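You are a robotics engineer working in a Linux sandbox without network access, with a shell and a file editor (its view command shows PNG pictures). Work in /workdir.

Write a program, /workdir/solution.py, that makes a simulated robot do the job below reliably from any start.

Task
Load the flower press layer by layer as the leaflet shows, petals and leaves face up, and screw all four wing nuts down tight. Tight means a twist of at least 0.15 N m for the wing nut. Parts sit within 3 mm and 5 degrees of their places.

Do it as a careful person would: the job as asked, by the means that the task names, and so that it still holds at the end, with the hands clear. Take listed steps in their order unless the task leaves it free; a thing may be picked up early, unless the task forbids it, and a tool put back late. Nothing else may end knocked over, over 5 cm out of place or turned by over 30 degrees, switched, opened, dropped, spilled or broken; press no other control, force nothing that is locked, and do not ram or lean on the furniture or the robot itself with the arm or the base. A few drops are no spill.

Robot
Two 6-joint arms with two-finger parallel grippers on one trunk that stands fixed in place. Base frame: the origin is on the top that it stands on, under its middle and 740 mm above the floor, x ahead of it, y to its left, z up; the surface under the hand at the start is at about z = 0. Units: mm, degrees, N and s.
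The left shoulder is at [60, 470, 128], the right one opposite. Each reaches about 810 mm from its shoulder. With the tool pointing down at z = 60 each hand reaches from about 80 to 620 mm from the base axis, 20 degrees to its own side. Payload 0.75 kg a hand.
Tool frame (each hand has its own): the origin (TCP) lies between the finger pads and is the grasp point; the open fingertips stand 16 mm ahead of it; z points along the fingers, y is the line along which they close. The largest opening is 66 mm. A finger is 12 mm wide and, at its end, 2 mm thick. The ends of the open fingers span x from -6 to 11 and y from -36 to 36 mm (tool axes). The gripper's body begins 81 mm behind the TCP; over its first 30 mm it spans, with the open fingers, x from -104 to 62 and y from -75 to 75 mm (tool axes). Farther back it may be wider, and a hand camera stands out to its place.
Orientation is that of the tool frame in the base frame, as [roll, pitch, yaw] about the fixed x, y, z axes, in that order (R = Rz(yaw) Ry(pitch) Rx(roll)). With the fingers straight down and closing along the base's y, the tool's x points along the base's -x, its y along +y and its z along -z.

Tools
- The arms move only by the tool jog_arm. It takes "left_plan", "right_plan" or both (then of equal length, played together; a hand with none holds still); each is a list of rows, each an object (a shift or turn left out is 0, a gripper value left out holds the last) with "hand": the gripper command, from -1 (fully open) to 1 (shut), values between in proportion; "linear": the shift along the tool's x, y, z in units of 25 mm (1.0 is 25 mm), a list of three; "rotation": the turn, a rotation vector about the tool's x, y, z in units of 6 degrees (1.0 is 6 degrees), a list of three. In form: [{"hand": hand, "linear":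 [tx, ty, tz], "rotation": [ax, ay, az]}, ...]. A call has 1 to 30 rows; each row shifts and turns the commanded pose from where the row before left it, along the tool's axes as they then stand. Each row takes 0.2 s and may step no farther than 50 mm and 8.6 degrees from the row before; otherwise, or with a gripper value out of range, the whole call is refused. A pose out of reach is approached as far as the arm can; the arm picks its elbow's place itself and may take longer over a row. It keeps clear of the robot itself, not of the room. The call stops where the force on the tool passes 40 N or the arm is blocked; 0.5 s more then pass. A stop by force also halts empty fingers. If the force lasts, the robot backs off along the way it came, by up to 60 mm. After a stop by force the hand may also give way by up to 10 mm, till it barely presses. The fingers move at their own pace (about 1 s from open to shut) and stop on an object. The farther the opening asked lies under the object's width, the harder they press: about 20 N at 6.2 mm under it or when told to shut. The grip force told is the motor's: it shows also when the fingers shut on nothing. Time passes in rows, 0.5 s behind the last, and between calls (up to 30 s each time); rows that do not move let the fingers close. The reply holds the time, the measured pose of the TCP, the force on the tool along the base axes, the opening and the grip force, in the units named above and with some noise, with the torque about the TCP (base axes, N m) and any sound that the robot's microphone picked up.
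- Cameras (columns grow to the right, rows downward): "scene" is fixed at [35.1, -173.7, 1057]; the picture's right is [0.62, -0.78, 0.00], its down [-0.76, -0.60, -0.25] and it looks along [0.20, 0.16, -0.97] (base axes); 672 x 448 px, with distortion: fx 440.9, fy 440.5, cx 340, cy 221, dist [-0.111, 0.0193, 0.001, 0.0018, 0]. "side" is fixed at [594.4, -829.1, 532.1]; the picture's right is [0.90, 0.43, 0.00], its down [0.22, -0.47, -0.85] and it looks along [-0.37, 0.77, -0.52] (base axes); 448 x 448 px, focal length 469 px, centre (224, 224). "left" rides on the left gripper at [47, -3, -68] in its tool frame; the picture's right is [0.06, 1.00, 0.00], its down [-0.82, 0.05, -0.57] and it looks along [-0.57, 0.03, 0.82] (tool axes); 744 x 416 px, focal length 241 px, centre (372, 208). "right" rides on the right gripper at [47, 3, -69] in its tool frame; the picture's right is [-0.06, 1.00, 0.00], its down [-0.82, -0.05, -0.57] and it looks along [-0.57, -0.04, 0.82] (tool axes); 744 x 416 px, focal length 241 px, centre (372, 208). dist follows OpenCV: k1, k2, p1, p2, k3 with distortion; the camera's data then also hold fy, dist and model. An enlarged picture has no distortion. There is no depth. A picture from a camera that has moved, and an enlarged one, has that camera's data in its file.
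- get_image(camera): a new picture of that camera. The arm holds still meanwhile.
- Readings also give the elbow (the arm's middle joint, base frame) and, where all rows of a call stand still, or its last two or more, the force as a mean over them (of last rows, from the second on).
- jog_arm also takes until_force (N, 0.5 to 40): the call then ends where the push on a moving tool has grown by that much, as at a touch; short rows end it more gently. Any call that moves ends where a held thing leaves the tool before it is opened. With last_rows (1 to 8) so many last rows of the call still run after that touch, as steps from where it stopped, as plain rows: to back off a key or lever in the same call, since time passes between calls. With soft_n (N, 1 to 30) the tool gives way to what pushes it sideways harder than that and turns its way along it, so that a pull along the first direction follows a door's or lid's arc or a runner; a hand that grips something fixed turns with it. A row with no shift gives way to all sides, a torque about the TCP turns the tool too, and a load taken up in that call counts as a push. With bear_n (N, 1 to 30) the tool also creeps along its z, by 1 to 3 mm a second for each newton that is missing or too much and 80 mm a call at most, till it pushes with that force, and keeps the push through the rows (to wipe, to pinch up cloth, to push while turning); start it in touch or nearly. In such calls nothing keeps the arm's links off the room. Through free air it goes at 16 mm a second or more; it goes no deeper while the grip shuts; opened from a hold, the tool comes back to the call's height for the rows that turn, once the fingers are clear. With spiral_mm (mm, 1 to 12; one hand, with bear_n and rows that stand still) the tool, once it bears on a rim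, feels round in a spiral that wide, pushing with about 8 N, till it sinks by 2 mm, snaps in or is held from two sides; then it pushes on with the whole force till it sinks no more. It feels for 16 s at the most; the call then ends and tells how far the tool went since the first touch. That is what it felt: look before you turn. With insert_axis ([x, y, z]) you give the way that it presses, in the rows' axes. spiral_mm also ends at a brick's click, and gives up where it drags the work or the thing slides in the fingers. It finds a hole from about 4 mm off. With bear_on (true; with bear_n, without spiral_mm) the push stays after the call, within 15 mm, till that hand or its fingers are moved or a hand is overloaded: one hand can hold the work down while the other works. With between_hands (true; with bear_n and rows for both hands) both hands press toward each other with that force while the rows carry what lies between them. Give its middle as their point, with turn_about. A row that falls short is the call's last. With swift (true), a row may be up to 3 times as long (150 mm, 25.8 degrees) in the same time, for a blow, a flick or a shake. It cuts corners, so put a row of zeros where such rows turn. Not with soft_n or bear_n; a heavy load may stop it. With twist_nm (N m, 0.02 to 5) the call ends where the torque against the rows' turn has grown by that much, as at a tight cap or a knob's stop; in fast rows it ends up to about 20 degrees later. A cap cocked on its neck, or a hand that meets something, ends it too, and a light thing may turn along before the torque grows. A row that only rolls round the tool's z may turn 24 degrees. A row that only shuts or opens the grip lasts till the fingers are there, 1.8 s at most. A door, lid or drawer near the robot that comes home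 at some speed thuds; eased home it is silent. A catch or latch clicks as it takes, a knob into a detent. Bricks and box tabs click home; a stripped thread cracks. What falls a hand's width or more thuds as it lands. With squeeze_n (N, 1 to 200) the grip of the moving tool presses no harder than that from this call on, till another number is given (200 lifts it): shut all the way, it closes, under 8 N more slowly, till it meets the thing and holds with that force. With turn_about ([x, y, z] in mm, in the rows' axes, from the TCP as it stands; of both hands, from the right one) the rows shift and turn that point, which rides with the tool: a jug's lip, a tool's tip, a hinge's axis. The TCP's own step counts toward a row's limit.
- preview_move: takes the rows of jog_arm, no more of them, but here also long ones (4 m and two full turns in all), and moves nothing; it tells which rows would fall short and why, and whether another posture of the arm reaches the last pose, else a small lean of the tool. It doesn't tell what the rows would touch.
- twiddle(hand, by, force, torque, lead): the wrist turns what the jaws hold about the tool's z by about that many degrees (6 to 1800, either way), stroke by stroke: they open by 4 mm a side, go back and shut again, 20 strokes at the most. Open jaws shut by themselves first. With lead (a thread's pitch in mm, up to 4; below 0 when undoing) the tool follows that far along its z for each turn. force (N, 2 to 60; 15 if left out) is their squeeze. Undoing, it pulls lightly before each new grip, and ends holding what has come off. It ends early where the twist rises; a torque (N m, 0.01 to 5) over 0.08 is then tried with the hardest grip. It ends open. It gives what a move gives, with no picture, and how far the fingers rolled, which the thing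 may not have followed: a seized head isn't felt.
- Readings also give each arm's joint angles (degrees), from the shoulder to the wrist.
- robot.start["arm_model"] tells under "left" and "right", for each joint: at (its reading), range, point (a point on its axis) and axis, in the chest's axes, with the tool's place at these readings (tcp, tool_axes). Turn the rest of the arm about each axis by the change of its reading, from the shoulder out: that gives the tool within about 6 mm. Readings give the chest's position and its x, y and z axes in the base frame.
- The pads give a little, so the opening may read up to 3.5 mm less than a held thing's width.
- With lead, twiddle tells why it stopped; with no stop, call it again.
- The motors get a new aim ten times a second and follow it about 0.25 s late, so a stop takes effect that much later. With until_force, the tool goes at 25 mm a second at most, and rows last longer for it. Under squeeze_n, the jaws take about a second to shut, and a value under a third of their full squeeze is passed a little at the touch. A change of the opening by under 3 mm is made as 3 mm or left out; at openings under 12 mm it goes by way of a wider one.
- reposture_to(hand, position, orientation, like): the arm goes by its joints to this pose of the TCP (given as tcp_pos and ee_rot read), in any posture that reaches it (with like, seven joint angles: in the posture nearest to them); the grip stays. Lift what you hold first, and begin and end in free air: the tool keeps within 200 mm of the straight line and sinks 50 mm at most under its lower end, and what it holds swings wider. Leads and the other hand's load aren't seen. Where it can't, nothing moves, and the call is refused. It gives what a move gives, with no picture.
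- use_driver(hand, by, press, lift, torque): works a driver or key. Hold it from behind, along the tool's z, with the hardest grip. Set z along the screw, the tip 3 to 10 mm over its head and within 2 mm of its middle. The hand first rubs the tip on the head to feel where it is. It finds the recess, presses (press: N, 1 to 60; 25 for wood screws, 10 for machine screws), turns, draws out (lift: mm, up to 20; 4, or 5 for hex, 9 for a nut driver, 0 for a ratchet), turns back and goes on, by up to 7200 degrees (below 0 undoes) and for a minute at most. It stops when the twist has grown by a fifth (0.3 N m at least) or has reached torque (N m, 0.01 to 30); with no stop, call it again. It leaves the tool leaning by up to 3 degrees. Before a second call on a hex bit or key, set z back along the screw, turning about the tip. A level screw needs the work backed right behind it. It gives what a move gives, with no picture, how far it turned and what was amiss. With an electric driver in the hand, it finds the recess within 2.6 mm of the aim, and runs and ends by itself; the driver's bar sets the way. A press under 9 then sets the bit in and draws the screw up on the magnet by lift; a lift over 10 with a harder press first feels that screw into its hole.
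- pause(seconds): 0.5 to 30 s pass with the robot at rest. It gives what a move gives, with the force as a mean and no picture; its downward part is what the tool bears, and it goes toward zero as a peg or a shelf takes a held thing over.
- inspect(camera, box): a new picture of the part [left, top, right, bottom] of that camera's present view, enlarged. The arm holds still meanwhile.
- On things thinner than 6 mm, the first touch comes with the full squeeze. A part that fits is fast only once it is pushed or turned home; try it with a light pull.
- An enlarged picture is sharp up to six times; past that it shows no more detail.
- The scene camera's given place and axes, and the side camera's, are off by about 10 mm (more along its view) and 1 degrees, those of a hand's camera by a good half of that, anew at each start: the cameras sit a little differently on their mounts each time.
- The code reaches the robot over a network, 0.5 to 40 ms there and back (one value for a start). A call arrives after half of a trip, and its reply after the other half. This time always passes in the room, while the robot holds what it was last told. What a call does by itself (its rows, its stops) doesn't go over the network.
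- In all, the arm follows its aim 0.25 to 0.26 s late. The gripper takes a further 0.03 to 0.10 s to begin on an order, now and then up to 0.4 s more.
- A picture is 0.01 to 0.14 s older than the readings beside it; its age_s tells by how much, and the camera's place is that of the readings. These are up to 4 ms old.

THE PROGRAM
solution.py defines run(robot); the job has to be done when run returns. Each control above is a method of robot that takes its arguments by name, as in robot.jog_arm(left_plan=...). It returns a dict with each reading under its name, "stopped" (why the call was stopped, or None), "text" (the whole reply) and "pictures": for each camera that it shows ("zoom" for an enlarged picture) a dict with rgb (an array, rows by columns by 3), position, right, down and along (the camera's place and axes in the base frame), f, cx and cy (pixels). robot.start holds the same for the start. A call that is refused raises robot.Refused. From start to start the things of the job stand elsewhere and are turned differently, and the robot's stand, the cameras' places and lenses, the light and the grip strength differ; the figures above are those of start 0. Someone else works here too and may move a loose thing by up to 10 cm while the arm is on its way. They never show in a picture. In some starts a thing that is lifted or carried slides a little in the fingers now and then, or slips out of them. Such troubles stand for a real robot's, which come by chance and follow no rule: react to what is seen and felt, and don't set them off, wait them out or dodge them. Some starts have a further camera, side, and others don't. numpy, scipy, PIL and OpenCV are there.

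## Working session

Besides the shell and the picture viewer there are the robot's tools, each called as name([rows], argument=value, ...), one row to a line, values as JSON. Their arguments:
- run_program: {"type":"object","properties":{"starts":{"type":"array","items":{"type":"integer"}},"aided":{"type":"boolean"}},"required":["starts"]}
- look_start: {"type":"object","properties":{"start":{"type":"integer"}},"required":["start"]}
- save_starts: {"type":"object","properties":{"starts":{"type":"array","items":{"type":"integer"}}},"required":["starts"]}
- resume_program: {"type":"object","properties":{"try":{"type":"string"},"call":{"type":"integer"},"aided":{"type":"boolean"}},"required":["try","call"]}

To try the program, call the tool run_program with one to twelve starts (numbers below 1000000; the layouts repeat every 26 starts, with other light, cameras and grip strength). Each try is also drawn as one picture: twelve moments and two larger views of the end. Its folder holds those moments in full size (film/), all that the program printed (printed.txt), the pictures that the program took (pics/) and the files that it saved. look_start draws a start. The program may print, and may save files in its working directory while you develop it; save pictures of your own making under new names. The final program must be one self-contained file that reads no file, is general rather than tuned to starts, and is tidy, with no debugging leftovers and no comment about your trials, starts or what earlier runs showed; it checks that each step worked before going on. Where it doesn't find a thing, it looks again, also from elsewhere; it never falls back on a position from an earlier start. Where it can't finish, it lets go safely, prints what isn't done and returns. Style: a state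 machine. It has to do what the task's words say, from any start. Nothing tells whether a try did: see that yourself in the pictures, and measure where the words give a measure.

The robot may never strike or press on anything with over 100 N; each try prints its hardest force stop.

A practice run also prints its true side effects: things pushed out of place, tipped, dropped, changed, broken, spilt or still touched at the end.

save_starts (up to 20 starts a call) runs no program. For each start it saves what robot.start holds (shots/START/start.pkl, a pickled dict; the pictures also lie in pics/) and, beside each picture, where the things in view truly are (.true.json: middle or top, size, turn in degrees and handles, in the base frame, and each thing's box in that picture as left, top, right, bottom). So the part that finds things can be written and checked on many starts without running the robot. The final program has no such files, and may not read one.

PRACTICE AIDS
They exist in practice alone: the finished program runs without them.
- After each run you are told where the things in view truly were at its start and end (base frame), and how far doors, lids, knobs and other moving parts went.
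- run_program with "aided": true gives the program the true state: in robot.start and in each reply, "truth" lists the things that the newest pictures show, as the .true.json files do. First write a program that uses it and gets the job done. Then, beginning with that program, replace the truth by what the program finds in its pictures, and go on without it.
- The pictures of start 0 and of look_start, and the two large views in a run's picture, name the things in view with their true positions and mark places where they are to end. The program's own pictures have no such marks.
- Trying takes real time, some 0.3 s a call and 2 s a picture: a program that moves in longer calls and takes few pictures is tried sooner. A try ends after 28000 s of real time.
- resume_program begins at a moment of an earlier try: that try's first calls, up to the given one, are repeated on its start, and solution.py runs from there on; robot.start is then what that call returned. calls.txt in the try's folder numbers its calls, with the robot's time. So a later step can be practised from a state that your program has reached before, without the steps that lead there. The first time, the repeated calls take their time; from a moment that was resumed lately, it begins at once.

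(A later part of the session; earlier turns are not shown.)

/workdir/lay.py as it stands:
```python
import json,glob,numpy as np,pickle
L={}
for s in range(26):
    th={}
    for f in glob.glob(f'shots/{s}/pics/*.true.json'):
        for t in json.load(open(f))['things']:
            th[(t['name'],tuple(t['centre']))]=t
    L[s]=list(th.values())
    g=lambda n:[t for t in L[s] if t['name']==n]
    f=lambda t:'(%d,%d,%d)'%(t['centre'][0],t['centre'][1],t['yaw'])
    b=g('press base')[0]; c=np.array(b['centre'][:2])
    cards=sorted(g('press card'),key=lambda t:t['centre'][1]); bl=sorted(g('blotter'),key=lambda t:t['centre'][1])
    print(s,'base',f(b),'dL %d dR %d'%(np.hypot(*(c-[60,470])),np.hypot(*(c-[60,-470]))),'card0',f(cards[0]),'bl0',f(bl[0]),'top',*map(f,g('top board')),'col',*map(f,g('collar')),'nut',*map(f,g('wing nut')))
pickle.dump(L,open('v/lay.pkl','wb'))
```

```bash
cd /workdir && sed -n 331,800p src/h_job.py; cat dev/hook.py dev/h.py
```

```text
                return State.RUN_DOWN
            arm.rise(arm.tool[2, 3] + 25, 8)
        raise Trouble("the nut does not take the thread")

    def run_down(self):
        """Spins a nut down, in half turns, till it is close over its collar."""
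        arm, press, number = self.arm, self.press, self.loose[0]
        for _ in range(5):
            before = self.reach_nut(number)
            strokes = int((before - 0.6) / (PITCH / 2))
            for stroke in range(min(strokes, 6)):
                if stroke:
                    self.roll(-20, 22)
                arm.grip(0, squeeze_n=20)
                stopped = self.roll(160, 18, twist_nm=0.25)
                arm.grip(NUT.opening)
                if stopped:
                    break
            if strokes <= 6:
                self.loose.remove(number)
                arm.rise(125)
                return State.CHOOSE
        raise Trouble("the nut does not go down")

    def tighten(self):
        """Tightens the nuts crosswise, round after round, till none of them gives any more."""
        arm, press = self.arm, self.press
        number = next(iter(press.nuts))
        self.reach_nut(number)
        turned = -arm.joints[5]
        for _ in range(8):
            arm.grip(0, squeeze_n=200)
            tight = self.turn_till_tight()
            turned += arm.joints[5]
            arm.grip(NUT.opening)
            if tight:
                break
            self.roll(arm.aim[5] - 180, 22)
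            turned -= arm.joints[5]
        else:
            raise Trouble("the nut does not get tight")
        arm.rise(125)
        press.nuts[number] = press.nuts.pop(number)
        self.tight = self.tight | {number} if turned < 60 else set()
        return State.CHOOSE

    def recover(self):
        """Puts back what the hand holds, and has everything looked for anew."""
        arm = self.arm
        self.searches += 1
        self.press_found = False
        self.surveyed.discard(arm)
        self.empty_hand()
        return State.CHOOSE

    def finish(self):
        press = self.press
        missing = [f"the {kind.name} is not laid" for kind in LEAFLET[len(press.layers):]]
        missing += [f"{4 - len(done)} {what}" for done, what in (
            (press.collars, "collars are not on"), (self.tight, "wing nuts are not tight")) if len(done) < 4]
        print("Not done: " + "; ".join(missing) if missing else "The press is loaded and screwed down.")
        self.empty_hand()
        self.mind()
        self.arm.travel(PARKING[self.arm.side])
        return State.DONE

    # -- Looking ------------------------------------------------------------

    def use(self, arm):
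        """Only one arm is over the work at a time."""
        if arm is not self.arm:
            self.arm.travel(PARKING[self.arm.side])
            self.arm = arm

    def mind(self, but=None):
        things = self.parts + [self.press] * (self.press.pose is not None)
        self.room.furnish([thing for thing in things if thing is not but])

    def lookouts(self, side):
        """The places to look at; they shift after each trouble."""
        return LOOKOUTS[side] + carry(turn(2, 137 * self.searches), [50 * (self.searches > 0), 0, 0])[:2]

    def overlook(self, place):
        """A picture of the table around a place."""
        arm = self.arm
        arm.opening = OPEN
        options = [(abs(lean - 4) + abs(yaw) / 4 + (400 - distance) / 5, (yaw, lean, distance))
                   for yaw in range(-90, 91, 15) for lean in range(-20, 41, 6) for distance in (400, 350)]

        def effort(view):
            tool = arm.viewpoint(np.r_[place, 0], *view)
            return 2 * arm.effort(tool) + self.room.intrusion(carry(tool, HAND_POINTS), 30)

        arm.travel(arm.viewpoint(np.r_[place, 0], *easiest(options, effort, 300)))
        return arm.shoot(box=FREE_FIELD)

    def find_sheets(self, shot, found):
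        self.mat[self.arm] = colour_of_mat(shot)
        for guess in hunt(shot, SHEET, RACK_TOP + 3, 2.5, False, 12):
            if all(apart(guess, thing.pose) > 25 for thing in found + [self.press]):
                fit = Fit(shot, CARD.shape, guess @ shift(z=RACK_TOP), 4, 4, (4, 2, 0.7, 4))
                kind = fit.score > 0.7 and kind_of_sheet(fit, self.mat[self.arm])
                if kind and shot.shows(carry(fit.view, kind.shape.corners)).all():
                    found.append(Part(kind, levelled(fit.pose)))

    def find_board(self, shot, found):
        if BOARD not in self.press.layers + [part.kind for part in found]:
            for guess in hunt(shot, PLANK, 8, 5, True, 3):
                if apart(guess, self.press.pose) > 60:
                    fit = fit_wood(shot, BOARD.shape, guess, [1], False)
                    if fit.score > 0.72:
                        found.append(Part(BOARD, levelled(fit.pose)))
                        return

    def find_small_parts(self, shot, found):
        for point in specks(shot, [self.press] + [part for part in found if part.kind is BOARD]):
            if all(apart(point, part.pose) > 20 for part in found):
                score, part = fit_small_part(self.arm.shoot_at(NUT.shape, shift(*point), 15), point)
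                if score > SURE:
                    found.append(part)

    def spot(self, shape, pose, slack, doubt, slack_yaw):
        """Fits a thing near where it should be, in an enlarged picture."""
        arm = self.arm
        shot = arm.shoot_at(shape, pose, 8 + slack)
        if arm.load:
            shot.cover(arm.load.shape, arm.carried, 2)
        return Fit(shot, shape, pose, slack, slack_yaw, doubt)

    def sight(self, slack):
        """Measures anew where the press stands."""
        fit = self.spot(self.press.shape, self.press.pose, slack, (3, 2, 0.7, 3), slack / 2)
        if fit.score < 0.5:
            raise Trouble("the press is not where it was")
        self.press.pose = levelled(fit.pose)

    def spot_stud(self, foot):
        """Measures a stud with its collar; the collar tells the height, but may sit off centre."""
        level_z = self.press.top + COLLAR.height
        tip = (circle(2.05, 16), STUD_TOP)
        fit = self.spot(Shape([stud((0, 0), level_z)], [tip, (circle(8.65), level_z)]), foot, 4, (2, 1, 0.2, 0.1), 0)
        fit = Fit(fit.shot, Shape([stud((0, 0), level_z + 1)], [tip]), fit.pose, 1.5, 0, (2, 0.1, 0.1, 0.1))
        if fit.score < 0.5:
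            raise Trouble("the stud is not to be seen")
        return levelled(fit.pose)

    def check_load(self):
        """Measures how the load sits in the fingers; returns how far it has shifted there."""
        arm, shape = self.arm, self.arm.load.shape
        shot = arm.shoot_at(shape, arm.carried, 14)
        pivot = arm.tool @ shift(4, 0, FINGERTIP - 4)
        round_one = arm.load.kind is COLLAR
        fits = (Fit(shot, shape, pivot @ shift(x=slide) @ turn(1, pitch) @ inverse(pivot) @ arm.carried,
                    3, 0 if round_one else 3, (2, 2, 3, 0.1 if round_one else 3))
                for slide in (0, -6, 6) for pitch in (0, -8, 8, -16, 16, -26, 26))
        fit = next(fits)
        if fit.score < 0.8:
            fit = max(fit, best_fit(fits), key=lambda other: other.score + 0.15 * (other is fit))
        if fit.score < 0.5 or arm.gap < 5:
            raise Trouble(f"the {arm.load.kind.name} is not in the fingers as it should be")
        shifted = np.linalg.norm(carry(fit.pose, shape.corners) - carry(arm.carried, shape.corners), axis=1).max()
        arm.hold = inverse(arm.tool) @ fit.pose
        return shifted

    # -- Handling -----------------------------------------------------------

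    def next_part(self, kind):
        """The part of a kind to take next: an upright one, and the nearest to the press."""
        parts = [part for part in self.parts if part.kind is kind]
        if not parts:
            raise Trouble(f"no {kind.name} is to be seen")
        return min(parts, key=lambda part: (part.lies, apart(part.pose, self.press.pose)))

    def seat(self, kind):
        """The press's pose, turned end for end if the arm lays a layer better so."""
        return easiest([(0, self.press.pose @ turn(2, flip)) for flip in (0, 180)], lambda seat: max(
            self.arm.effort(seat @ shift(z=z) @ layer_grip(kind), floor=STUD_TOP + 20)
            for z in (self.press.top + 2, STUD_TOP + 8)), 150)

    def choose_grip(self, part):
        if part.kind is BOARD:
            grips = [(0, turn(2, flip) @ layer_grip(BOARD)) for flip in (0, 180)]
        elif part.kind is COLLAR:
            grips = [(lean / 3, pinch(4.5, yaw, lean, 3)) for yaw in range(0, 360, 15) for lean in (0, 10, 20, 30)]
        elif part.lies:
            grips = [(0, TIPPING_GRIP)] + [(15 + abs(lean) / 4, wing_grip(yaw, lean))
                                           for yaw in (0, 180) for lean in (-28, -14, 0, 14, 28)]
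        else:
            grips = [(0, body_grip(yaw, 1.5)) for yaw in (0, 180)]
        self.mind(part)
        return easiest(grips, lambda grip: self.arm.effort(part.frame @ grip, part.opening))

    def go_down(self, tool, pace=9):
        stopped = self.arm.lower(tool, pace)
        if stopped:
            raise Trouble(stopped)

    def pick(self, part, grip):
        """Homes in on a part by sight, grips it and lifts it a little."""
        arm, kind = self.arm, part.kind
        hover = kind.height - carry(grip, [4, 0, FINGERTIP])[2] + 12 + 20 * (kind is BOARD) - 5 * part.lies
        tilt, yaw = (4 if part.lies else 1), (0 if kind is COLLAR else 1)
        arm.opening = part.opening
        arm.travel(shift(z=hover + 42) @ part.frame @ grip)
        for attempt in range(5):
            slack = 3 if attempt else 10
            fit = self.spot(part.shape, part.pose, slack, (slack / 2.5 + 1, 2, tilt, 0.1 + 4 * yaw), 0.7 * slack * yaw)
            if fit.score < SURE:
                raise Trouble(f"the {kind.name} is not where it was")
            part.pose = fit.pose
            miss = carry(inverse(arm.tool), (shift(z=hover) @ part.frame @ grip)[:3, 3])
            if attempt and abs(miss[1]) < 1.2 and np.linalg.norm(miss) < 3:
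                break
            arm.settle(shift(z=hover) @ part.frame @ grip, 0.8)
        self.origin = part.frame @ grip
        self.go_down(self.origin, 7)
        arm.grip(0, squeeze_n=6 if part.lies else kind.squeeze)
        arm.load, arm.hold = part, inverse(arm.tool) @ part.pose
        if arm.gap < 5:
            raise Trouble(f"the fingers missed the {kind.name}")
        arm.rise(arm.tool[2, 3] + 14, 8)
        self.check_load()

    def let_go(self, pose):
        """Opens the fingers on a part that should come to rest in a pose."""
        arm, part = self.arm, self.arm.load
        arm.grip(part.opening)
        part.pose, arm.load = pose, None

    def set_aside(self, part, path):
        """Takes a part to a roomy spot off the press's path. A lying nut is stood up there
        if the grip allows it; if not, it is laid so that the next grip will."""
        arm = self.arm
        grip = self.choose_grip(part)
        put = wing_grip(0, 42) if grip is TIPPING_GRIP else grip
        then = TIPPING_GRIP if part.lies and put is grip else body_grip(0, 1.5) if part.lies else grip
        room = 115 if part.kind is BOARD else 50
        others = [other for other in self.parts if other is not part]
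        options = []
        for reach, heading in itertools.product(range(260, 441, 30), range(-30, 80, 6)):
            spot = (shift(*SHOULDERS["right"][:2]) @ turn(2, heading) @ shift(reach))[:3, 3]
            if (self.room.at(self.room.space, spot) > room and all(apart(spot, pose) > room + 90 for pose in path)
                    and all(apart(spot, other.pose) > room + (85 if other.kind is BOARD else 10) for other in others)):
                options += [(apart(spot, part.pose) / 40, shift(*spot) @ turn(2, yaw)) for yaw in range(0, 360, 20)]
        frame = easiest(options, lambda frame: sum(arm.effort(frame @ way, part.opening) for way in (put, then)))
        self.pick(part, grip)
        tool = frame @ put
        arm.travel(shift(z=30) @ tool)
        self.check_load()
        tool = shift(z=0.5 - carry(tool @ arm.hold, part.shape.corners)[:, 2].min()) @ tool
        arm.settle(shift(z=15) @ tool, 2)
        self.go_down(tool, 6)
        rest = Part(part.kind, arm.carried)
        self.let_go(lying(*rest.frame[:2, 3], yaw_of(rest.frame)) if rest.lies
                    else level(*rest.pose[:2, 3], 0, yaw_of(rest.pose)))
        arm.play(arm.line(arm.goal @ shift(z=-35), 15))

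    def empty_hand(self):
        """Puts a load back where it was taken, opens the fingers and rises."""
        arm = self.arm
        if arm.load and arm.gap > 5:
            arm.travel(shift(z=25) @ self.origin)
            arm.settle(shift(z=15) @ self.origin, 2)
            arm.lower(shift(z=1) @ self.origin, 5)
        arm.grip(arm.load.opening if arm.load else max(arm.opening, NUT.opening))
        arm.load = None
        arm.rise(140)

    def line_up(self, goal, grip):
        """Brings the layer in the hand to a pose, by sight."""
        arm = self.arm
        for attempt in range(5):
            self.check_load()
            if tilt_of(grip @ arm.hold) > 9:
                raise Trouble(f"the {arm.load.kind.name} hangs aslant in the fingers")
            corners = carry(inverse(goal) @ arm.carried, at_height(STUDS, 0))
            if attempt and np.linalg.norm(corners[:, :2] - STUDS, axis=1).max() < 0.9:
                return
            arm.settle(goal @ inverse(arm.hold), 0.5)

    def thread(self, goal):
        """Lowers the load past the studs' tips; tells whether it went freely."""
        arm = self.arm
        stopped = arm.lower(goal @ inverse(arm.hold), 4)
        return self.check_load() < 3.5 and not stopped and arm.carried[2, 3] < goal[2, 3] + 4

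    # -- Screwing -----------------------------------------------------------

    def reach_nut(self, number):
        """Brings the open fingers round a nut on its stud; returns its gap over the collar."""
        arm, press = self.arm, self.press
        pose = press.pose @ press.nuts[number]
        arm.opening = NUT.opening
        for height in (50, 26):
            flip = min((0, 180), key=lambda flip: abs(70 + arm.body.joints(pose @ body_grip(flip, height))[5]))
            if height > 30:
                arm.travel(pose @ body_grip(flip, height))
                self.sight(10)
                pose = press.pose @ press.nuts[number]
            else:
                arm.travel(pose @ body_grip(flip, height + 10))
                arm.settle(pose @ body_grip(flip, height), 0.6)
            shot = arm.shoot_at(NUT.shape, pose, 10)
            fit = best_fit((Fit(shot, NUT.shape, pose @ shift(z=z) @ turn(2, yaw), 3, 15, (2, 2, 0.5, 10))
                            for z in (0, -3) for yaw in range(0, 180, 30)), 0.85)
            if fit.score < SURE:
                raise Trouble("the nut is not to be seen on its stud")
            pose = levelled(fit.pose)
        press.nuts[number] = inverse(press.pose) @ pose
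        flip = min((0, 180), key=lambda flip: abs(arm.joints[5] - arm.body.joints(pose @ body_grip(flip, 3))[5]))
        if apart(arm.tool, pose @ body_grip(flip, 3)) > 0.9:
            arm.settle(pose @ body_grip(flip, 26), 0.6)
        self.go_down(pose @ body_grip(flip, 3), 6)
        return press.nuts[number][2, 3] - press.top - COLLAR.height

    def roll(self, angle, step, **options):
        """Turns the wrist alone to an angle, by so many degrees a row. Returns why it stopped short, or None."""
        arm = self.arm
        way = angle - arm.aim[5]
        return arm.send(arm.aim + np.outer(np.linspace(0, way, 2 + int(abs(way) / step))[1:], WRIST_ROLL), **options)

    def turn_till_tight(self):
        """Turns the gripped nut slowly, for one stroke at most; tells whether it has got tight."""
        arm = self.arm
        while arm.aim[5] < 155:
            if self.roll(min(160, arm.aim[5] + 90), 3.2, twist_nm=0.12) or arm.torque[2] > 0.12:
                while arm.aim[5] < 160:
                    self.roll(arm.aim[5] + 3, 1.6)
                    if arm.torque[2] > TIGHT:
                        return True
        return False


def run(robot):
    Job(robot).run()


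# ======== development hooks ========
STOP_AT=None
def _named(): return {id(v):k for k,v in globals().items() if isinstance(v,(Shape,Kind)) or v is TIPPING_GRIP or (isinstance(v,type) and v.__module__==Shape.__module__)}
def dump(obj,path):
    N=_named()
    class P(pickle.Pickler):
        def persistent_id(s,o):
            if isinstance(o,Proxy): return 'ROBOT'
            if isinstance(o,State): return 'State.'+o.name
            return N.get(id(o))
    import gzip
    with gzip.open(path,'wb',1) as f: P(f,4).dump(obj)
def load(path,robot=None):
    import gzip
    class U(pickle.Unpickler):
        def persistent_load(s,k): return robot if k=='ROBOT' else State[k[6:]] if k.startswith('State.') else globals()[k]
    return U(gzip.open(path,'rb')).load()
def LOG(*a):
    with open('trace.txt','a') as o: print(f'[{JOB.robot.n} {JOB.robot.t:.0f}s]',*a,file=o)
def _shape_name(sh):
    for k in (CARD,PINK,GREEN,WHITE,PAD,BOARD,COLLAR,NUT):
        if k.shape is sh: return k.name.replace(' ','_')
    return 'press' if len(sh.solids)>3 else 'stud' if len(sh.solids)==1 else 'fingers'
JOB=None
def install(job):
    global JOB; JOB=job
    os.makedirs('ov',exist_ok=True); os.makedirs('st',exist_ok=True); os.makedirs('sh',exist_ok=True)
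    best={}
    def flush():
        for (n,name),(f,who) in best.items():
            cv2.imwrite(f'ov/{n:04d}_{name}.jpg',overlay(f,f'{n} {who} {name}'))
            with open('trace.txt','a') as o: print(f'    [{n}] {who} {name} s={f.score:.2f} n={f.count} {P6(f.pose)}',getattr(f,'looks',''),file=o)
        best.clear()
    init=Fit.__init__
    def fit_init(s,shot,shape,guess,*a,**k):
        init(s,shot,shape,guess,*a,**k); key=(shot.n,_shape_name(shape))
        fr=sys._getframe(1)
        while fr.f_code.co_name in('<genexpr>','best_fit','attempt','fit_wood','spot'): fr=fr.f_back
        if key not in best or s.score>=best[key][0].score or fr.f_code.co_name=='spot_stud': best[key]=(s,fr.f_code.co_name)
    Fit.__init__=fit_init
    shoot=Arm.shoot
    def arm_shoot(a,*x,**k):
        flush(); s=shoot(a,*x,**k); s.n=job.robot.n
        with open(f'sh/{s.n:04d}.pkl','wb') as f: pickle.dump(dict(n=s.n,side=a.side,joints=s.joints,camera=s.camera,focal=s.focal,middle=s.middle,gap=a.gap,tool=a.tool,state=job.state.name,box=k.get('box'),truth=job.robot.truth,png=cv2.imencode('.jpg',s.rgb,[1,97,cv2.IMWRITE_JPEG_SAMPLING_FACTOR,cv2.IMWRITE_JPEG_SAMPLING_FACTOR_444])[1]),f)
        return s
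    Arm.shoot=arm_shoot
    def wrapstate(st):
        f=getattr(Job,st.name.lower())
        def g(self):
            flush()
            if st is not State.CHOOSE:
                LOG('==',st.name,self.arm.side,'L%d C%d N%d'%(len(self.press.layers),len(self.press.collars),len(self.press.nuts)),P6(self.press.pose) if self.press.pose is not None else '')
                dump(self,f'st/{self.robot.n:04d}_{st.name}.pkl')
                if STOP_AT and STOP_AT(self): print('stop at',st.name,self.robot.n,self.robot.t); return State.DONE
            try: return f(self)
            except Trouble as e: flush(); LOG('!! TROUBLE',e); print(f'[{self.robot.n}]',end=' '); raise
            finally:
                flush()
                if st is State.SURVEY: LOG('parts',*[f'{p.kind.name}{P6(p.pose)}' for p in self.parts if (p.kind in SHEETS)==(self.arm is self.left)])
                if st is State.CALIBRATE: LOG('misfits',np.round(self.calibration.misfits),self.arm.body.errors)
        setattr(Job,st.name.lower(),g)
    for st in State:
        if st is not State.DONE: wrapstate(st)
RESUME=None
def run(robot):
    if RESUME:
        n=int(os.path.basename(RESUME)[:4]); robot=Proxy(robot,n); job=load(RESUME,robot)
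    else: robot=Proxy(robot); job=Job(robot)
    install(job); job.run(); print('calls',robot.n,'time',robot.t)
import pickle,os,sys,time,glob
np.set_printoptions(precision=2,suppress=True,linewidth=200)
def D(t): return t*[1,1,1,1/DEG,1/DEG,1/DEG]
class Proxy:
    """counts calls, keeps newest truth"""
    def __init__(s,r,n=0): s.r=r; s.n=n; s.start=r.start; s.Refused=r.Refused; s.truth=r.start.get('truth'); s.t=r.start.get('t',0); s.last=None
    def __getattr__(s,k):
        f=getattr(s.r,k)
        def g(**a):
            s.n+=1; x=f(**a); s.t=x.get('t',s.t); s.last=x
            with open('log.txt','a') as o:
                sd='left' if ('left_plan' in a or a.get('hand')=='left' or a.get('camera')=='left') else 'right'
                extra=[l for l in x['text'].split('\n') if not l.startswith(('t:','left_','right_','chest','left joints','right joints','stops so far'))]
                print(s.n,k,s.t,sd,len(a.get(sd+'_plan',[])),{u:v for u,v in a.items() if not u.endswith('plan') and u not in('box','like','orientation','position','camera')},*[x.get(sd+u,'') for u in('_tcp_pos','_joint angles','_wrist_force','_torque','_finger_gap','_grip_force')],*(extra if k not in('inspect','get_image') else []),file=o)
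            if x.get('truth') is not None and x.get('pictures'): s.truth=x['truth']
            if x.get('stopped') and 'held thing' not in x['stopped']: print(f'   [{s.n}] {k} stopped:',x['stopped'][:150])
            if x.get('sound') or 'ound' in x['text'].replace('round','').replace('found',''): print(f'   [{s.n}] sound:',[l for l in x['text'].split('\n') if 'ound' in l])
            return x
        return g
def _named(): return {id(v):k for k,v in globals().items() if isinstance(v,Shape) or (isinstance(v,type) and v.__module__==Shape.__module__)}
def dump(obj,path):
    N=_named()
    class P(pickle.Pickler):
        def persistent_id(s,o):
            if isinstance(o,Proxy): return 'ROBOT'
            return N.get(id(o))
    with open(path,'wb') as f: P(f,4).dump(obj)
def load(path,robot=None):
    class U(pickle.Unpickler):
        def persistent_load(s,k): return robot if k=='ROBOT' else globals()[k]
    return U(open(path,'rb')).load()
def overlay(fit,text=''):
    im=np.ascontiguousarray(fit.shot.rgb[...,::-1]).copy()
    if fit.count>=12:
        for p,o in zip(fit.shot.pixels(carry(fit.view,fit.edges.points)),fit.hits): cv2.circle(im,tuple(np.round(p*16).astype(int)),14,(0,255,0) if o else (0,0,255),-1,cv2.LINE_AA,4)
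    cv2.putText(im,f'{text} s={fit.score:.2f} n={fit.count}',(3,410),0,.6,(255,0,255),2)
    return im
def P6(T): return '(%.1f %.1f %.1f y%.1f t%.1f)'%(*T[:3,3],yaw_of(T),tilt_of(T))
def keep(robot,fit,text):
    os.makedirs('ov',exist_ok=True); cv2.imwrite(f'ov/{robot.n:04d}_{text}.jpg',overlay(fit,text))
    print(f'  [{robot.n}] {text} s={fit.score:.2f} n={fit.count} {P6(fit.pose)}')
def true_of(robot,name,pose):
    c=[t for t in robot.truth or [] if name in t['name']]
    if not c: return None
    t=min(c,key=lambda t:np.hypot(*(np.array(t['centre'][:2])-pose[:2,3])))
    return {k:v for k,v in t.items() if k not in('box','size')}
```

View /workdir/start0/pics/000_scene.png

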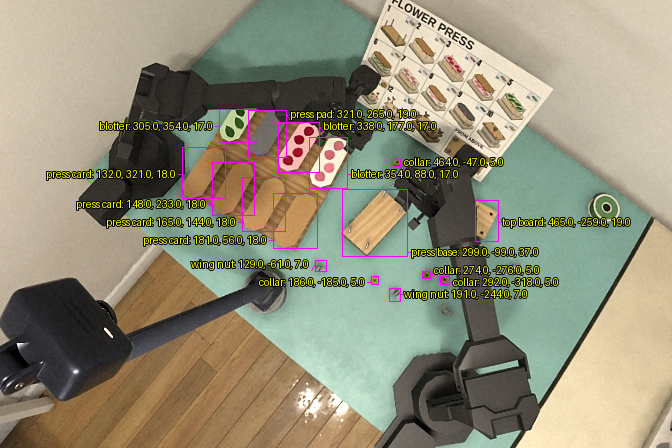

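```bash
cd /workdir && python3 lay.py; ls runs | tail -30; ls runs/036_start0; cat runs/036_start0/trace.txt | cut -c1-200 | head -120
```

```text
0 base (299,-99,-4) dL 617 dR 441 card0 (181,56,9) bl0 (354,88,12) top (465,-259,-82) col (464,-47,-123) (186,-185,-80) (292,-318,-16) (274,-276,-7) nut (129,-61,88) (191,-244,-99)
1 base (395,-29,19) dL 601 dR 553 card0 (262,114,1) bl0 (438,122,4) top (453,-173,-6) col (196,-58,78) (225,-109,68) (334,-150,116) (200,-364,-113) nut (178,-125,-161) (335,-209,-30)
2 base (304,70,-169) dL 468 dR 592 card0 (243,240,-8) bl0 (418,219,-5) top (425,-143,145) col (187,-258,115) (476,-27,87) (328,-366,156) (70,-188,-84) nut (113,-12,-163) (287,-109,163)
3 base (374,-107,107) dL 656 dR 479 card0 (187,94,-10) bl0 (361,68,-7) top (453,-347,162) col (488,-90,101) (276,-132,-32) (167,-192,78) (148,-149,5) nut (213,-257,65) (261,-193,161)
4 base (336,77,159) dL 480 dR 612 card0 (256,234,1) bl0 (431,242,4) top (448,-100,106) col (162,166,-81) (282,-87,96) (87,-199,-6) (364,-218,-79) nut (73,-39,-145) (308,-129,87)
5 base (443,-244,3) dL 810 dR 444 card0 (193,207,-16) bl0 (363,162,-13) top (429,-409,-156) col (417,-157,-44) (274,35,-128) (350,2,-132) (293,-238,154) nut (415,-94,150) (273,-196,-178)
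6 base (371,-27,15) dL 586 dR 541 card0 (229,104,2) bl0 (404,113,5) top (439,-248,-90) col (132,-317,70) (192,-63,-10) (201,-5,81) (441,-400,180) nut (293,-255,98) (246,-254,28)
7 base (127,-61,102) dL 535 dR 414 card0 (252,125,2) bl0 (427,136,5) top (435,-305,-127) col (270,-387,34) (265,-440,-133) (305,-120,145) (455,-117,174) nut (151,-217,41) (233,-246,21)
8 base (286,-48,-14) dL 565 dR 478 card0 (259,142,0) bl0 (435,147,3) top (541,-328,137) col (479,22,-23) (396,-289,-84) (244,-176,137) (367,-250,50) nut (303,-144,99) (277,-239,60)
9 base (279,-42,86) dL 556 dR 480 card0 (237,100,7) bl0 (411,125,10) top (456,-251,-74) col (96,-283,150) (418,23,-57) (269,-362,-107) (485,-392,99) nut (438,-73,159) (339,-213,-79)
10 base (274,-53,-107) dL 565 dR 468 card0 (210,119,-8) bl0 (385,98,-5) top (443,-118,-102) col (380,10,-108) (353,-450,-6) (279,-475,55) (202,-186,173) nut (341,-198,6) (92,-240,119)
11 base (315,-25,-155) dL 556 dR 512 card0 (250,118,-2) bl0 (426,115,1) top (362,-203,65) col (463,-370,-141) (458,-73,53) (90,-251,3) nut (142,-170,21) (209,-254,7) (345,-362,-157)
12 base (313,31,121) dL 506 dR 561 card0 (254,213,-5) bl0 (430,201,-2) top (385,-265,-29) col (104,-349,179) (284,-117,112) (80,-145,129) (207,-230,131) nut (88,-11,-42) (338,-152,141)
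13 base (397,-59,164) dL 627 dR 531 card0 (261,88,10) bl0 (433,122,13) top (438,-250,-116) col (212,-357,136) (335,-410,166) (226,-42,50) (328,-205,118) nut (185,-139,11) (258,-204,60)
14 base (301,-51,-112) dL 574 dR 483 card0 (205,131,-8) bl0 (380,111,-5) top (402,-330,-105) col (303,-375,-157) (481,-34,-109) (151,-105,-70) (215,-477,21) nut (243,-187,20) (326,-212,167)
15 base (411,-154,95) dL 715 dR 472 card0 (200,48,-5) bl0 (375,38,-2) top (475,-406,-98) col (333,-262,67) (128,-277,-75) (487,-159,-147) (273,-32,-78) nut (324,-187,-16) (225,-261,178)
16 base (325,-49,70) dL 582 dR 497 card0 (266,115,-1) bl0 (442,117,2) top (374,-422,-18) col (146,-57,-56) (180,-252,-67) (203,25,160) (265,-174,-85) nut (381,-192,165) (75,-217,14)
17 base (427,-51,-68) dL 637 dR 557 card0 (204,122,-7) bl0 (379,105,-4) top (430,-461,-96) col (483,-262,148) (212,-46,177) (311,-133,-142) (245,-307,-69) nut (393,-180,13) (222,-173,158)
18 base (326,-38,-154) dL 573 dR 507 card0 (190,132,-13) bl0 (362,98,-10) top (437,-308,-88) col (312,-327,-71) (447,-69,69) (386,-169,-97) (446,-140,172) nut (140,-199,72) (309,-384,-78)
19 base (367,-22,-10) dL 579 dR 543 card0 (215,93,1) bl0 (390,101,4) top (269,-514,21) col (118,-262,-98) (220,-202,78) (204,-348,-107) (247,-110,80) nut (263,-163,-164) (188,-258,-148)
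20 base (249,58,-128) dL 453 dR 560 card0 (224,233,-10) bl0 (398,208,-7) top (459,-231,-177) col (431,-123,-130) (174,-165,-40) (508,-67,-105) (412,-77,77) nut (298,-150,-25) (300,-201,-23)
21 base (236,-39,-147) dL 538 dR 465 card0 (255,149,-5) bl0 (431,139,-2) top (438,-192,-82) col (229,-239,49) (291,69,68) (326,-291,174) (355,-210,-121) nut (235,-143,7) (208,-324,-50)
22 base (315,-135,98) dL 656 dR 421 card0 (184,19,-7) bl0 (360,3,-4) top (400,-334,109) col (410,-75,53) (282,-439,118) (284,-301,148) (441,-165,-4) nut (179,-80,-156) (154,-215,166)
23 base (431,-151,-119) dL 723 dR 489 card0 (226,128,-6) bl0 (401,113,-3) top (398,-323,159) col (282,-121,152) (374,35,-56) (359,-499,147) (126,-295,161) nut (226,-114,29) (171,-140,4)
24 base (330,-45,-90) dL 581 dR 503 card0 (204,113,-6) bl0 (379,99,-3) top (458,-266,1) col (192,-35,-50) (230,25,100) (395,-152,-147) (242,-125,34) nut (238,-72,-124) (269,-218,-146)
25 base (395,65,9) dL 525 dR 631 card0 (252,230,-3) bl0 (428,226,0) top (404,-238,172) col (265,-396,28) (454,-100,102) (248,37,-106) (501,-66,-14) nut (221,-48,108) (314,-53,129)
024_start0
024_start1
024_start22
024_start3
024_start5
024_start8
025_start9
026_start9
027_start9
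028_start9
029_start9
030_start9
031_start9
032_start9
033_start9
034_start0
035_start5
035_start9
036_start0
036_start1
036_start12
036_start15
036_start2
036_start22
036_start23
036_start25
036_start3
036_start4
036_start5
036_start7
calls.txt
film
film.png
log.txt
ov
pics
printed.txt
sh
solution.py
st
trace.txt
[2 0s] == PREPARE right L0 C0 N0 
    [5] prepare fingers s=0.99 n=191 (289.4 -517.3 253.9 y-179.4 t179.4) 
    [9] prepare fingers s=0.99 n=182 (332.1 467.7 255.9 y179.4 t179.8) 
[10 13s] == FIND_PRESS right L0 C0 N0 
    [13] find_press press s=0.86 n=585 (300.4 -88.5 -1.1 y-2.1 t1.9) 
    [13] find_press top_board s=0.82 n=447 (299.8 -88.6 8.5 y-2.1 t2.3) 
[13 17s] == CALIBRATE right L0 C0 N0 (287.1 -88.9 0.0 y-1.6 t0.0)
    [15] calibrate press s=0.93 n=553 (292.9 -92.7 -0.1 y-1.6 t1.6) 
    [17] calibrate press s=0.97 n=601 (292.9 -93.6 1.2 y-1.9 t1.0) 
    [19] calibrate press s=0.95 n=404 (294.8 -96.7 1.1 y-5.9 t1.2) 
    [22] calibrate press s=0.97 n=509 (291.9 -95.9 -1.5 y-4.1 t0.3) 
    [24] calibrate press s=0.92 n=447 (292.1 -98.3 -1.1 y-4.0 t0.4) 
    [26] calibrate press s=0.91 n=489 (293.2 -97.5 0.8 y-4.3 t0.4) 
    [28] calibrate press s=0.95 n=478 (291.7 -97.7 -0.5 y-4.2 t0.2) 
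    [30] calibrate press s=0.94 n=358 (292.4 -97.6 -0.2 y-4.2 t0.4) 
[30 63s] misfits [15.  0. 11.  5. 18.  4. 14. 11.  3.  4.] [-0.   -0.65  0.52  1.05  1.52  2.55  0.    0.19 -0.39  0.28 -0.41  0.   -1.23  3.63 -1.78 -0.01 -0.01  0.    0.    0.    0.04]
[30 63s] == SURVEY right L0 C0 N0 (291.6 -97.5 0.0 y-4.1 t0.0)
    [34] fit_small_part collar s=0.34 n=182 (226.7 -361.6 -0.0 y-0.0 t0.0) 
    [34] fit_small_part wing_nut s=0.88 n=142 (218.8 -362.1 7.1 y81.0 t90.1) 
    [35] fit_small_part collar s=0.74 n=161 (267.1 -274.5 0.5 y-0.0 t0.0) 
    [35] fit_small_part wing_nut s=0.39 n=102 (271.7 -271.9 0.0 y142.1 t0.0) 
    [36] fit_small_part collar s=0.80 n=154 (285.3 -316.3 0.5 y-0.0 t0.0) 
    [36] fit_small_part wing_nut s=0.30 n=98 (287.2 -317.6 -0.0 y140.2 t0.0) 
    [37] fit_small_part collar s=0.75 n=112 (456.3 -44.3 0.1 y-0.0 t0.0) 
    [37] fit_small_part wing_nut s=0.49 n=87 (461.0 -56.0 6.9 y-163.1 t88.9) 
    [39] find_board top_board s=0.62 n=241 (310.6 196.5 0.9 y9.9 t0.4) 
    [41] find_board top_board s=0.50 n=336 (319.2 171.1 1.3 y10.0 t0.3) 
    [43] find_board top_board s=0.80 n=349 (457.3 -256.2 -0.0 y98.1 t0.2) 
    [46] fit_small_part collar s=0.27 n=165 (424.1 -438.2 0.0 y0.0 t0.0) 
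    [46] fit_small_part wing_nut s=0.92 n=133 (418.2 -429.6 6.7 y9.4 t88.3) 
    [51] fit_small_part collar s=0.81 n=190 (179.7 -184.7 -0.2 y-0.0 t0.1) 
    [51] fit_small_part wing_nut s=0.31 n=154 (170.4 -186.6 7.1 y123.6 t92.1) 
    [52] fit_small_part collar s=0.33 n=158 (188.6 -244.6 0.0 y-0.0 t0.0) 
    [52] fit_small_part wing_nut s=0.91 n=124 (194.7 -245.6 6.9 y-99.2 t90.9) 
    [55] fit_small_part collar s=0.37 n=154 (118.4 -63.3 0.1 y0.0 t0.0) 
    [55] fit_small_part wing_nut s=0.78 n=122 (112.4 -60.3 6.4 y89.1 t86.6) 
[55 99s] parts wing nut(218.8 -362.1 7.1 y81.0 t90.1) collar(267.1 -274.5 0.5 y-0.0 t0.0) collar(285.3 -316.3 0.5 y-0.0 t0.0) collar(456.3 -44.3 0.1 y-0.0 t0.0) top board(457.4 -256.2 -0.1 y98.1 t0.0)
[55 99s] == MOVE_PRESS right L0 C0 N0 (291.6 -97.5 0.0 y-4.1 t0.0)
    [57] sight press s=0.95 n=173 (291.9 -97.2 -0.2 y-4.3 t0.2) 
    [64] sight press s=0.92 n=145 (291.6 -97.4 -0.2 y-4.2 t0.3) 
    [65] sight press s=0.94 n=145 (291.6 -97.4 -0.1 y-4.2 t0.3) 
[68 125s] !! TROUBLE stopped in row 13 (right hand): the held thing left the tool; the commanded pose is now the measured one
[68 125s] == RECOVER right L0 C0 N0 (271.3 -52.7 -4.2 y-17.6 t0.0)
[71 129s] == FIND_PRESS right L0 C0 N0 (271.3 -52.7 -4.2 y-17.6 t0.0)
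    [75] find_press press s=0.98 n=536 (289.9 -104.5 -0.3 y-1.1 t0.1) 
    [75] find_press top_board s=0.88 n=436 (290.2 -104.5 8.2 y-1.1 t0.3) 
[75 134s] == SURVEY right L0 C0 N0 (289.9 -104.5 0.0 y-1.1 t0.0)
    [78] fit_small_part collar s=0.88 n=185 (178.5 -183.6 0.2 y-0.0 t0.0) 
    [78] fit_small_part wing_nut s=0.27 n=128 (182.0 -180.2 0.0 y45.8 t0.0) 
    [79] fit_small_part collar s=0.27 n=181 (188.1 -239.9 0.0 y0.0 t0.0) 
    [79] fit_small_part wing_nut s=0.91 n=144 (193.6 -244.8 6.2 y-99.2 t91.1) 
    [80] fit_small_part collar s=0.38 n=165 (228.5 -362.6 0.1 y0.0 t0.0) 
    [80] fit_small_part wing_nut s=0.93 n=131 (219.2 -362.4 7.2 y81.1 t89.6) 
    [81] fit_small_part collar s=0.75 n=147 (267.5 -274.7 0.5 y0.0 t0.0) 
    [81] fit_small_part wing_nut s=0.27 n=97 (267.5 -277.0 -0.1 y147.0 t0.0) 
    [82] fit_small_part collar s=0.80 n=141 (285.9 -316.5 0.3 y0.0 t0.0) 
    [82] fit_small_part wing_nut s=0.37 n=112 (282.9 -307.5 7.0 y-1.5 t91.7) 
    [84] find_board top_board s=0.52 n=241 (320.9 165.0 1.8 y12.2 t0.7) 
    [86] find_board top_board s=0.37 n=362 (328.8 197.2 -0.6 y11.0 t0.2) 
    [87] fit_small_part collar s=0.81 n=144 (456.3 -44.2 -0.3 y-0.0 t0.1) 
    [87] fit_small_part wing_nut s=0.34 n=108 (455.0 -46.1 -0.0 y128.7 t0.0) 
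    [89] find_board top_board s=0.96 n=312 (458.0 -257.3 -0.6 y97.9 t0.6) 
    [92] fit_small_part collar s=0.34 n=152 (419.3 -434.7 -0.0 y-0.0 t0.0) 
    [92] fit_small_part wing_nut s=0.72 n=121 (418.5 -429.9 6.5 y9.6 t87.6) 
    [99] fit_small_part collar s=0.41 n=147 (117.5 -63.2 -0.0 y-0.0 t0.0) 
    [99] fit_small_part wing_nut s=0.85 n=111 (112.3 -60.3 6.5 y89.0 t88.6) 
[99 161s] parts collar(178.5 -183.6 0.2 y-0.0 t0.0) wing nut(193.6 -244.8 6.2 y-99.2 t91.1) wing nut(219.2 -362.4 7.2 y81.1 t89.6) collar(267.5 -274.7 0.5 y0.0 t0.0) collar(285.9 -316.5 0.3 y0.0 t0.0)
[99 161s] == MOVE_PRESS right L0 C0 N0 (289.9 -104.5 0.0 y-1.1 t0.0)
    [101] sight press s=0.95 n=174 (290.6 -104.7 0.0 y-1.3 t0.3) 
    [108] sight press s=0.92 n=140 (290.0 -104.5 -0.6 y-1.3 t0.2) 
    [109] sight press s=0.95 n=142 (290.7 -103.8 -0.0 y-1.3 t0.2) 
[112 187s] !! TROUBLE stopped in row 13 (right hand): the held thing left the tool; the commanded pose is now the measured one
[112 187s] == RECOVER right L0 C0 N0 (258.5 -63.2 -3.1 y-13.4 t0.0)
[115 191s] == FIND_PRESS right L0 C0 N0 (258.5 -63.2 -3.1 y-13.4 t0.0)
    [119] find_press press s=0.98 n=488 (289.5 -102.3 -0.4 y4.1 t0.2) 
    [119] find_press top_board s=0.86 n=395 (289.8 -102.3 8.0 y4.1 t0.5) 
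[119 195s] == SURVEY right L0 C0 N0 (289.3 -102.2 0.0 y4.1 t0.0)
    [121] find_board top_board s=0.96 n=204 (457.5 -256.6 0.4 y98.0 t0.4) 
    [122] fit_small_part collar s=0.31 n=184 (223.6 -360.8 0.2 y0.0 t0.0) 
    [122] fit_small_part wing_nut s=0.81 n=144 (218.6 -361.9 6.9 y81.2 t88.9) 
    [123] fit_small_part collar s=0.77 n=161 (266.9 -274.3 0.5 y0.0 t0.0) 
    [123] fit_small_part wing_nut s=0.36 n=102 (270.9 -271.3 -0.1 y131.6 t0.0) 
    [124] fit_small_part collar s=0.75 n=154 (285.2 -315.8 0.7 y-0.0 t0.0) 
    [124] fit_small_part wing_nut s=0.31 n=99 (290.7 -313.9 0.1 y155.3 t0.1) 
    [129] fit_small_part collar s=0.72 n=148 (455.9 -44.1 0.4 y-0.0 t0.0) 
    [129] fit_small_part wing_nut s=0.28 n=101 (455.9 -46.4 -0.2 y-6.0 t0.0) 
    [132] fit_small_part collar s=0.36 n=174 (416.5 -437.4 -0.1 y0.0 t0.0) 
    [132] fit_small_part wing_nut s=0.90 n=138 (418.3 -430.5 7.0 y8.3 t89.9) 
    [139] fit_small_part collar s=0.81 n=184 (180.6 -185.0 -0.8 y-0.0 t0.2) 
    [139] fit_small_part wing_nut s=0.30 n=123 (177.9 -184.0 -0.2 y47.6 t0.1) 
    [140] fit_small_part collar s=0.29 n=154 (190.8 -244.2 -0.2 y-0.0 t0.0) 
    [140] fit_small_part wing_nut s=0.93 n=127 (195.5 -246.0 6.4 y-99.8 t90.6) 
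    [143] fit_small_part collar s=0.30 n=160 (117.2 -63.3 -0.1 y-0.0 t0.0) 
    [143] fit_small_part wing_nut s=0.83 n=125 (112.0 -60.4 6.7 y88.7 t86.8) 
[143 221s] parts top board(457.5 -256.6 0.4 y98.0 t0.0) wing nut(218.6 -361.9 6.9 y81.2 t88.9) collar(266.9 -274.3 0.5 y0.0 t0.0) collar(285.2 -315.8 0.7 y-0.0 t0.0) collar(455.9 -44.1 0.4 y-0.0 t0.0)
[143 221s] == MOVE_PRESS right L0 C0 N0 (289.3 -102.2 0.0 y4.1 t0.0)
    [145] sight press s=0.97 n=172 (290.0 -102.1 -0.3 y4.0 t0.2) 
    [152] sight press s=0.91 n=141 (289.9 -101.8 -0.2 y4.0 t0.2) 
    [154] sight press s=0.95 n=142 (290.0 -102.2 -0.3 y3.9 t0.2) 
[157 250s] !! TROUBLE stopped in row 13 (right hand): the held thing left the tool; the commanded pose is now the measured one
[157 250s] == RECOVER right L0 C0 N0 (258.5 -75.3 -4.1 y-13.7 t0.0)
[160 254s] == FIND_PRESS right L0 C0 N0 (258.5 -75.3 -4.1 y-13.7 t0.0)
    [164] find_press press s=0.99 n=502 (281.8 -116.2 -0.2 y-1.5 t0.1) 
    [164] find_press top_board s=0.82 n=405 (282.2 -116.3 8.4 y-1.5 t0.4) 
[164 258s] == SURVEY right L0 C0 N0 (281.7 -116.2 0.0 y-1.5 t0.0)
    [166] find_board top_board s=0.98 n=161 (458.3 -256.6 -0.4 y98.2 t0.2) 
    [167] fit_small_part collar s=0.85 n=177 (267.1 -274.0 0.6 y-0.0 t0.0) 
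    [167] fit_small_part wing_nut s=0.26 n=141 (257.5 -274.0 7.1 y113.0 t88.7) 
    [168] fit_small_part collar s=0.85 n=168 (285.5 -315.7 0.3 y-0.0 t0.0) 
    [168] fit_small_part wing_nut s=0.34 n=129 (281.8 -313.4 0.2 y9.5 t0.0) 
    [169] fit_small_part collar s=0.38 n=122 (417.3 -440.3 0.0 y-0.0 t0.0) 
    [169] fit_small_part wing_nut s=0.97 n=97 (418.6 -431.3 7.2 y8.4 t89.8) 
    [170] fit_small_part collar s=0.86 n=111 (456.8 -43.2 -0.2 y-0.0 t0.0) 
    [170] fit_small_part wing_nut s=0.38 n=89 (462.1 -40.7 6.9 y-45.5 t90.2) 
    [172] find_board top_board s=0.48 n=270 (309.4 195.1 1.2 y10.8 t0.4) 
    [174] find_board top_board s=0.53 n=243 (579.6 106.7 0.4 y92.4 t0.4) 
    [176] find_board top_board s=0.87 n=436 (457.6 -256.4 -0.5 y98.0 t0.5) 
    [183] fit_small_part collar s=0.68 n=183 (179.0 -183.8 0.2 y-0.0 t0.0) 
    [183] fit_small_part wing_nut s=0.30 n=118 (179.4 -180.1 -0.1 y-0.3 t0.0) 
    [184] fit_small_part collar s=0.38 n=156 (187.5 -241.8 -0.1 y-0.0 t0.0) 
```

```bash
cd /workdir && grep -E '^(63|64|65|66|67|68|69|110|111|112|155|156|157) ' runs/036_start0/log.txt | cut -c1-420; echo; cat runs/036_start0/printed.txt | head -40; cat shots/0/pics/000_scene.true.json 2>/dev/null | head -c 1500
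```

```text
63 jog_arm 118.2 right 9 {} [363.8, -99.2, 95.3] [51.1, 25.9, 0.0, 79.0, -1.0, 73.7, 52.6] [1.1, 2.0, 3.2] [-0.11, 0.19, -0.01] 66.0 0.0
64 get_image 118.2 right 0 {}      
65 get_image 118.2 right 0 {}      
66 jog_arm 120.6 right 9 {} [364.0, -99.6, 41.4] [51.0, 29.6, 0.0, 83.6, -1.0, 65.8, 52.6] [0.7, 1.6, 3.4] [-0.15, 0.12, 0.01] 66.0 0.2
67 jog_arm 122.0 right 1 {'squeeze_n': 200} [363.9, -99.7, 41.3] [51.0, 29.6, 0.0, 83.6, -1.0, 65.8, 52.7] [1.9, 2.4, 5.9] [-0.15, 0.24, -0.01] 61.2 19.6
68 jog_arm 125.3 right 14 {} [340.5, -69.6, 38.5] [55.3, 31.4, 0.0, 81.2, -0.9, 66.0, 70.4] [6.2, 10.0, 1.1] [-0.13, 0.1, 0.06] 0.0 11.2 stopped in row 13 (right hand): the held thing left the tool; the commanded pose is now the measured one
69 jog_arm 126.6 right 1 {} [340.1, -71.3, 38.2] [55.3, 31.3, 0.0, 81.3, -1.1, 66.5, 70.7] [1.3, 1.7, 0.3] [0.21, -0.02, -0.07] 42.0 0.0
110 jog_arm 182.0 right 9 {} [362.4, -102.4, 44.8] [51.0, 28.8, 0.0, 84.3, -1.0, 65.8, 49.7] [1.1, 0.5, 3.9] [-0.08, 0.19, -0.05] 66.0 0.1
111 jog_arm 183.4 right 1 {'squeeze_n': 200} [362.5, -102.8, 44.3] [50.9, 28.8, 0.0, 84.4, -1.1, 65.9, 49.6] [-3.5, -5.2, 4.3] [0.35, -0.04, -0.01] 61.2 20.3
112 jog_arm 186.7 right 16 {} [329.3, -74.5, 39.4] [56.2, 29.9, 0.0, 83.5, -1.2, 66.0, 67.0] [-2.5, -4.6, -0.4] [0.1, -0.16, 0.03] 0.0 15.6 stopped in row 13 (right hand): the held thing left the tool; the commanded pose is now the measured one
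155 jog_arm 245.1 right 9 {} [362.8, -94.9, 41.3] [51.5, 29.9, 0.0, 83.3, -1.1, 65.5, 45.0] [0.7, 1.7, 2.8] [-0.11, 0.21, -0.04] 66.0 0.1
156 jog_arm 246.5 right 1 {'squeeze_n': 200} [362.7, -94.9, 41.1] [51.5, 29.9, 0.0, 83.3, -1.1, 65.4, 45.0] [2.5, 2.4, 6.5] [-0.15, 0.24, -0.04] 61.2 19.4
157 jog_arm 249.5 right 18 {} [328.7, -87.8, 39.0] [55.3, 27.2, 0.0, 88.2, -1.0, 62.9, 66.3] [-5.1, -3.3, 0.4] [0.06, -0.09, -0.01] 4.8 0.6 stopped in row 13 (right hand): the held thing left the tool; the commanded pose is now the measured one

[68] MOVE_PRESS: stopped in row 13 (right hand): the held thing left the tool; the commanded pose is now the measured one
[112] MOVE_PRESS: stopped in row 13 (right hand): the held thing left the tool; the commanded pose is now the measured one
[157] MOVE_PRESS: stopped in row 13 (right hand): the held thing left the tool; the commanded pose is now the measured one
[198] MOVE_PRESS: stopped in row 13 (right hand): the held thing left the tool; the commanded pose is now the measured one
[241] MOVE_PRESS: stopped in row 12 (right hand): the held thing left the tool; the commanded pose is now the measured one
stop at SIGHT_PRESS 296 450.8
calls 296 time 450.8
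{"time_s": 0.0, "things": [{"name": "press base", "centre": [299.0, -99.0, 37.0], "size": [152.0, 84.0, 73.0], "yaw": -4.0, "tilt": 0, "foot_top_z": [0.0, 73.0], "box": [342, 189, 407, 256]}, {"name": "press card", "centre": [181.0, 56.0, 18.0], "size": [146.0, 60.0, 3.0], "yaw": 9.0, "tilt": 0, "foot_top_z": [16.0, 19.0], "box": [273, 193, 317, 248]}, {"name": "blotter", "centre": [338.0, 177.0, 17.0], "size": [146.0, 60.0, 2.0], "yaw": 9.0, "tilt": 0, "foot_top_z": [16.0, 18.0], "box": [278, 122, 319, 172]}, {"name": "press card", "centre": [165.0, 144.0, 18.0], "size": [146.0, 60.0, 3.0], "yaw": 11.0, "tilt": 0, "foot_top_z": [16.0, 19.0], "box": [242, 177, 285, 231]}, {"name": "blotter", "centre": [305.0, 354.0, 17.0], "size": [146.0, 60.0, 2.0], "yaw": 12.0, "tilt": 0, "foot_top_z": [16.0, 18.0], "box": [219, 109, 257, 142]}, {"name": "press card", "centre": [148.0, 233.0, 18.0], "size": [146.0, 60.0, 3.0], "yaw": 12.0, "tilt": 0, "foot_top_z": [16.0, 19.0], "box": [212, 162, 254, 215]}, {"name": "blotter", "centre": [354.0, 88.0, 17.0], "size": [146.0, 60.0, 2.0], "yaw": 12.0, "tilt": 0, "foot_top_z": [16.0, 18.0], "box": [309, 137, 347, 188]}, {"name": "press card", "centre": [132.0, 321.0, 18.0], "size": [146.0, 60.0, 3.0], "yaw": 9.0, "tilt": 0, "foot_top_z": [16.0, 19.0], "box": [182, 147, 225, 198]}, {"name": "press pad", "centre": [321.0, 265.0, 19.0], "size": [146.0, 60.0, 5.0], "yaw": 11.0, "tilt": 0, "foot_top_z": [16.0, 21.0], "box": [248, 110, 286, 157]}, {"n
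```

```bash
cd /workdir && ls runs/036_start0/film; ls runs/036_start0/ov | head -80; cat dev/m.py
```

```text
00_0s.png
01_25s.png
02_47s.png
03_68s.png
04_92s.png
05_121s.png
06_155s.png
07_198s.png
08_254s.png
09_299s.png
10_371s.png
11_451s.png
0005_fingers.jpg
0009_fingers.jpg
0013_press.jpg
0013_top_board.jpg
0015_press.jpg
0017_press.jpg
0019_press.jpg
0022_press.jpg
0024_press.jpg
0026_press.jpg
0028_press.jpg
0030_press.jpg
0034_collar.jpg
0034_wing_nut.jpg
0035_collar.jpg
0035_wing_nut.jpg
0036_collar.jpg
0036_wing_nut.jpg
0037_collar.jpg
0037_wing_nut.jpg
0039_top_board.jpg
0041_top_board.jpg
0043_top_board.jpg
0046_collar.jpg
0046_wing_nut.jpg
0051_collar.jpg
0051_wing_nut.jpg
0052_collar.jpg
0052_wing_nut.jpg
0055_collar.jpg
0055_wing_nut.jpg
0057_press.jpg
0064_press.jpg
0065_press.jpg
0075_press.jpg
0075_top_board.jpg
0078_collar.jpg
0078_wing_nut.jpg
0079_collar.jpg
0079_wing_nut.jpg
0080_collar.jpg
0080_wing_nut.jpg
0081_collar.jpg
0081_wing_nut.jpg
0082_collar.jpg
0082_wing_nut.jpg
0084_top_board.jpg
0086_top_board.jpg
0087_collar.jpg
0087_wing_nut.jpg
0089_top_board.jpg
0092_collar.jpg
0092_wing_nut.jpg
0099_collar.jpg
0099_wing_nut.jpg
0101_press.jpg
0108_press.jpg
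0109_press.jpg
0119_press.jpg
0119_top_board.jpg
0121_top_board.jpg
0122_collar.jpg
0122_wing_nut.jpg
0123_collar.jpg
0123_wing_nut.jpg
0124_collar.jpg
0124_wing_nut.jpg
0129_collar.jpg
0129_wing_nut.jpg
0132_collar.jpg
0132_wing_nut.jpg
0139_collar.jpg
0139_wing_nut.jpg
0140_collar.jpg
0140_wing_nut.jpg
0143_collar.jpg
0143_wing_nut.jpg
0145_press.jpg
0152_press.jpg
0154_press.jpg
#!/usr/bin/env python3
"""montage: m.py out cols [scale] files..."""
import sys,numpy as np,cv2,os
out=sys.argv[1];cols=int(sys.argv[2]);sc=float(sys.argv[3]);fs=sys.argv[4:]
ims=[cv2.imread(f) for f in fs]
ims=[cv2.resize(i,None,fx=sc,fy=sc,interpolation=cv2.INTER_AREA if sc<1 else cv2.INTER_CUBIC) for i in ims]
H=max(i.shape[0] for i in ims);W=max(i.shape[1] for i in ims)
rows=(len(ims)+cols-1)//cols
M=np.zeros((H*rows,W*cols,3),np.uint8)
for k,(i,f) in enumerate(zip(ims,fs)):
    cv2.putText(i,os.path.basename(f)[:-4],(3,14),0,0.5,(0,0,255),1)
    M[k//cols*H:k//cols*H+i.shape[0],k%cols*W:k%cols*W+i.shape[1]]=i
cv2.imwrite(out,M)
```

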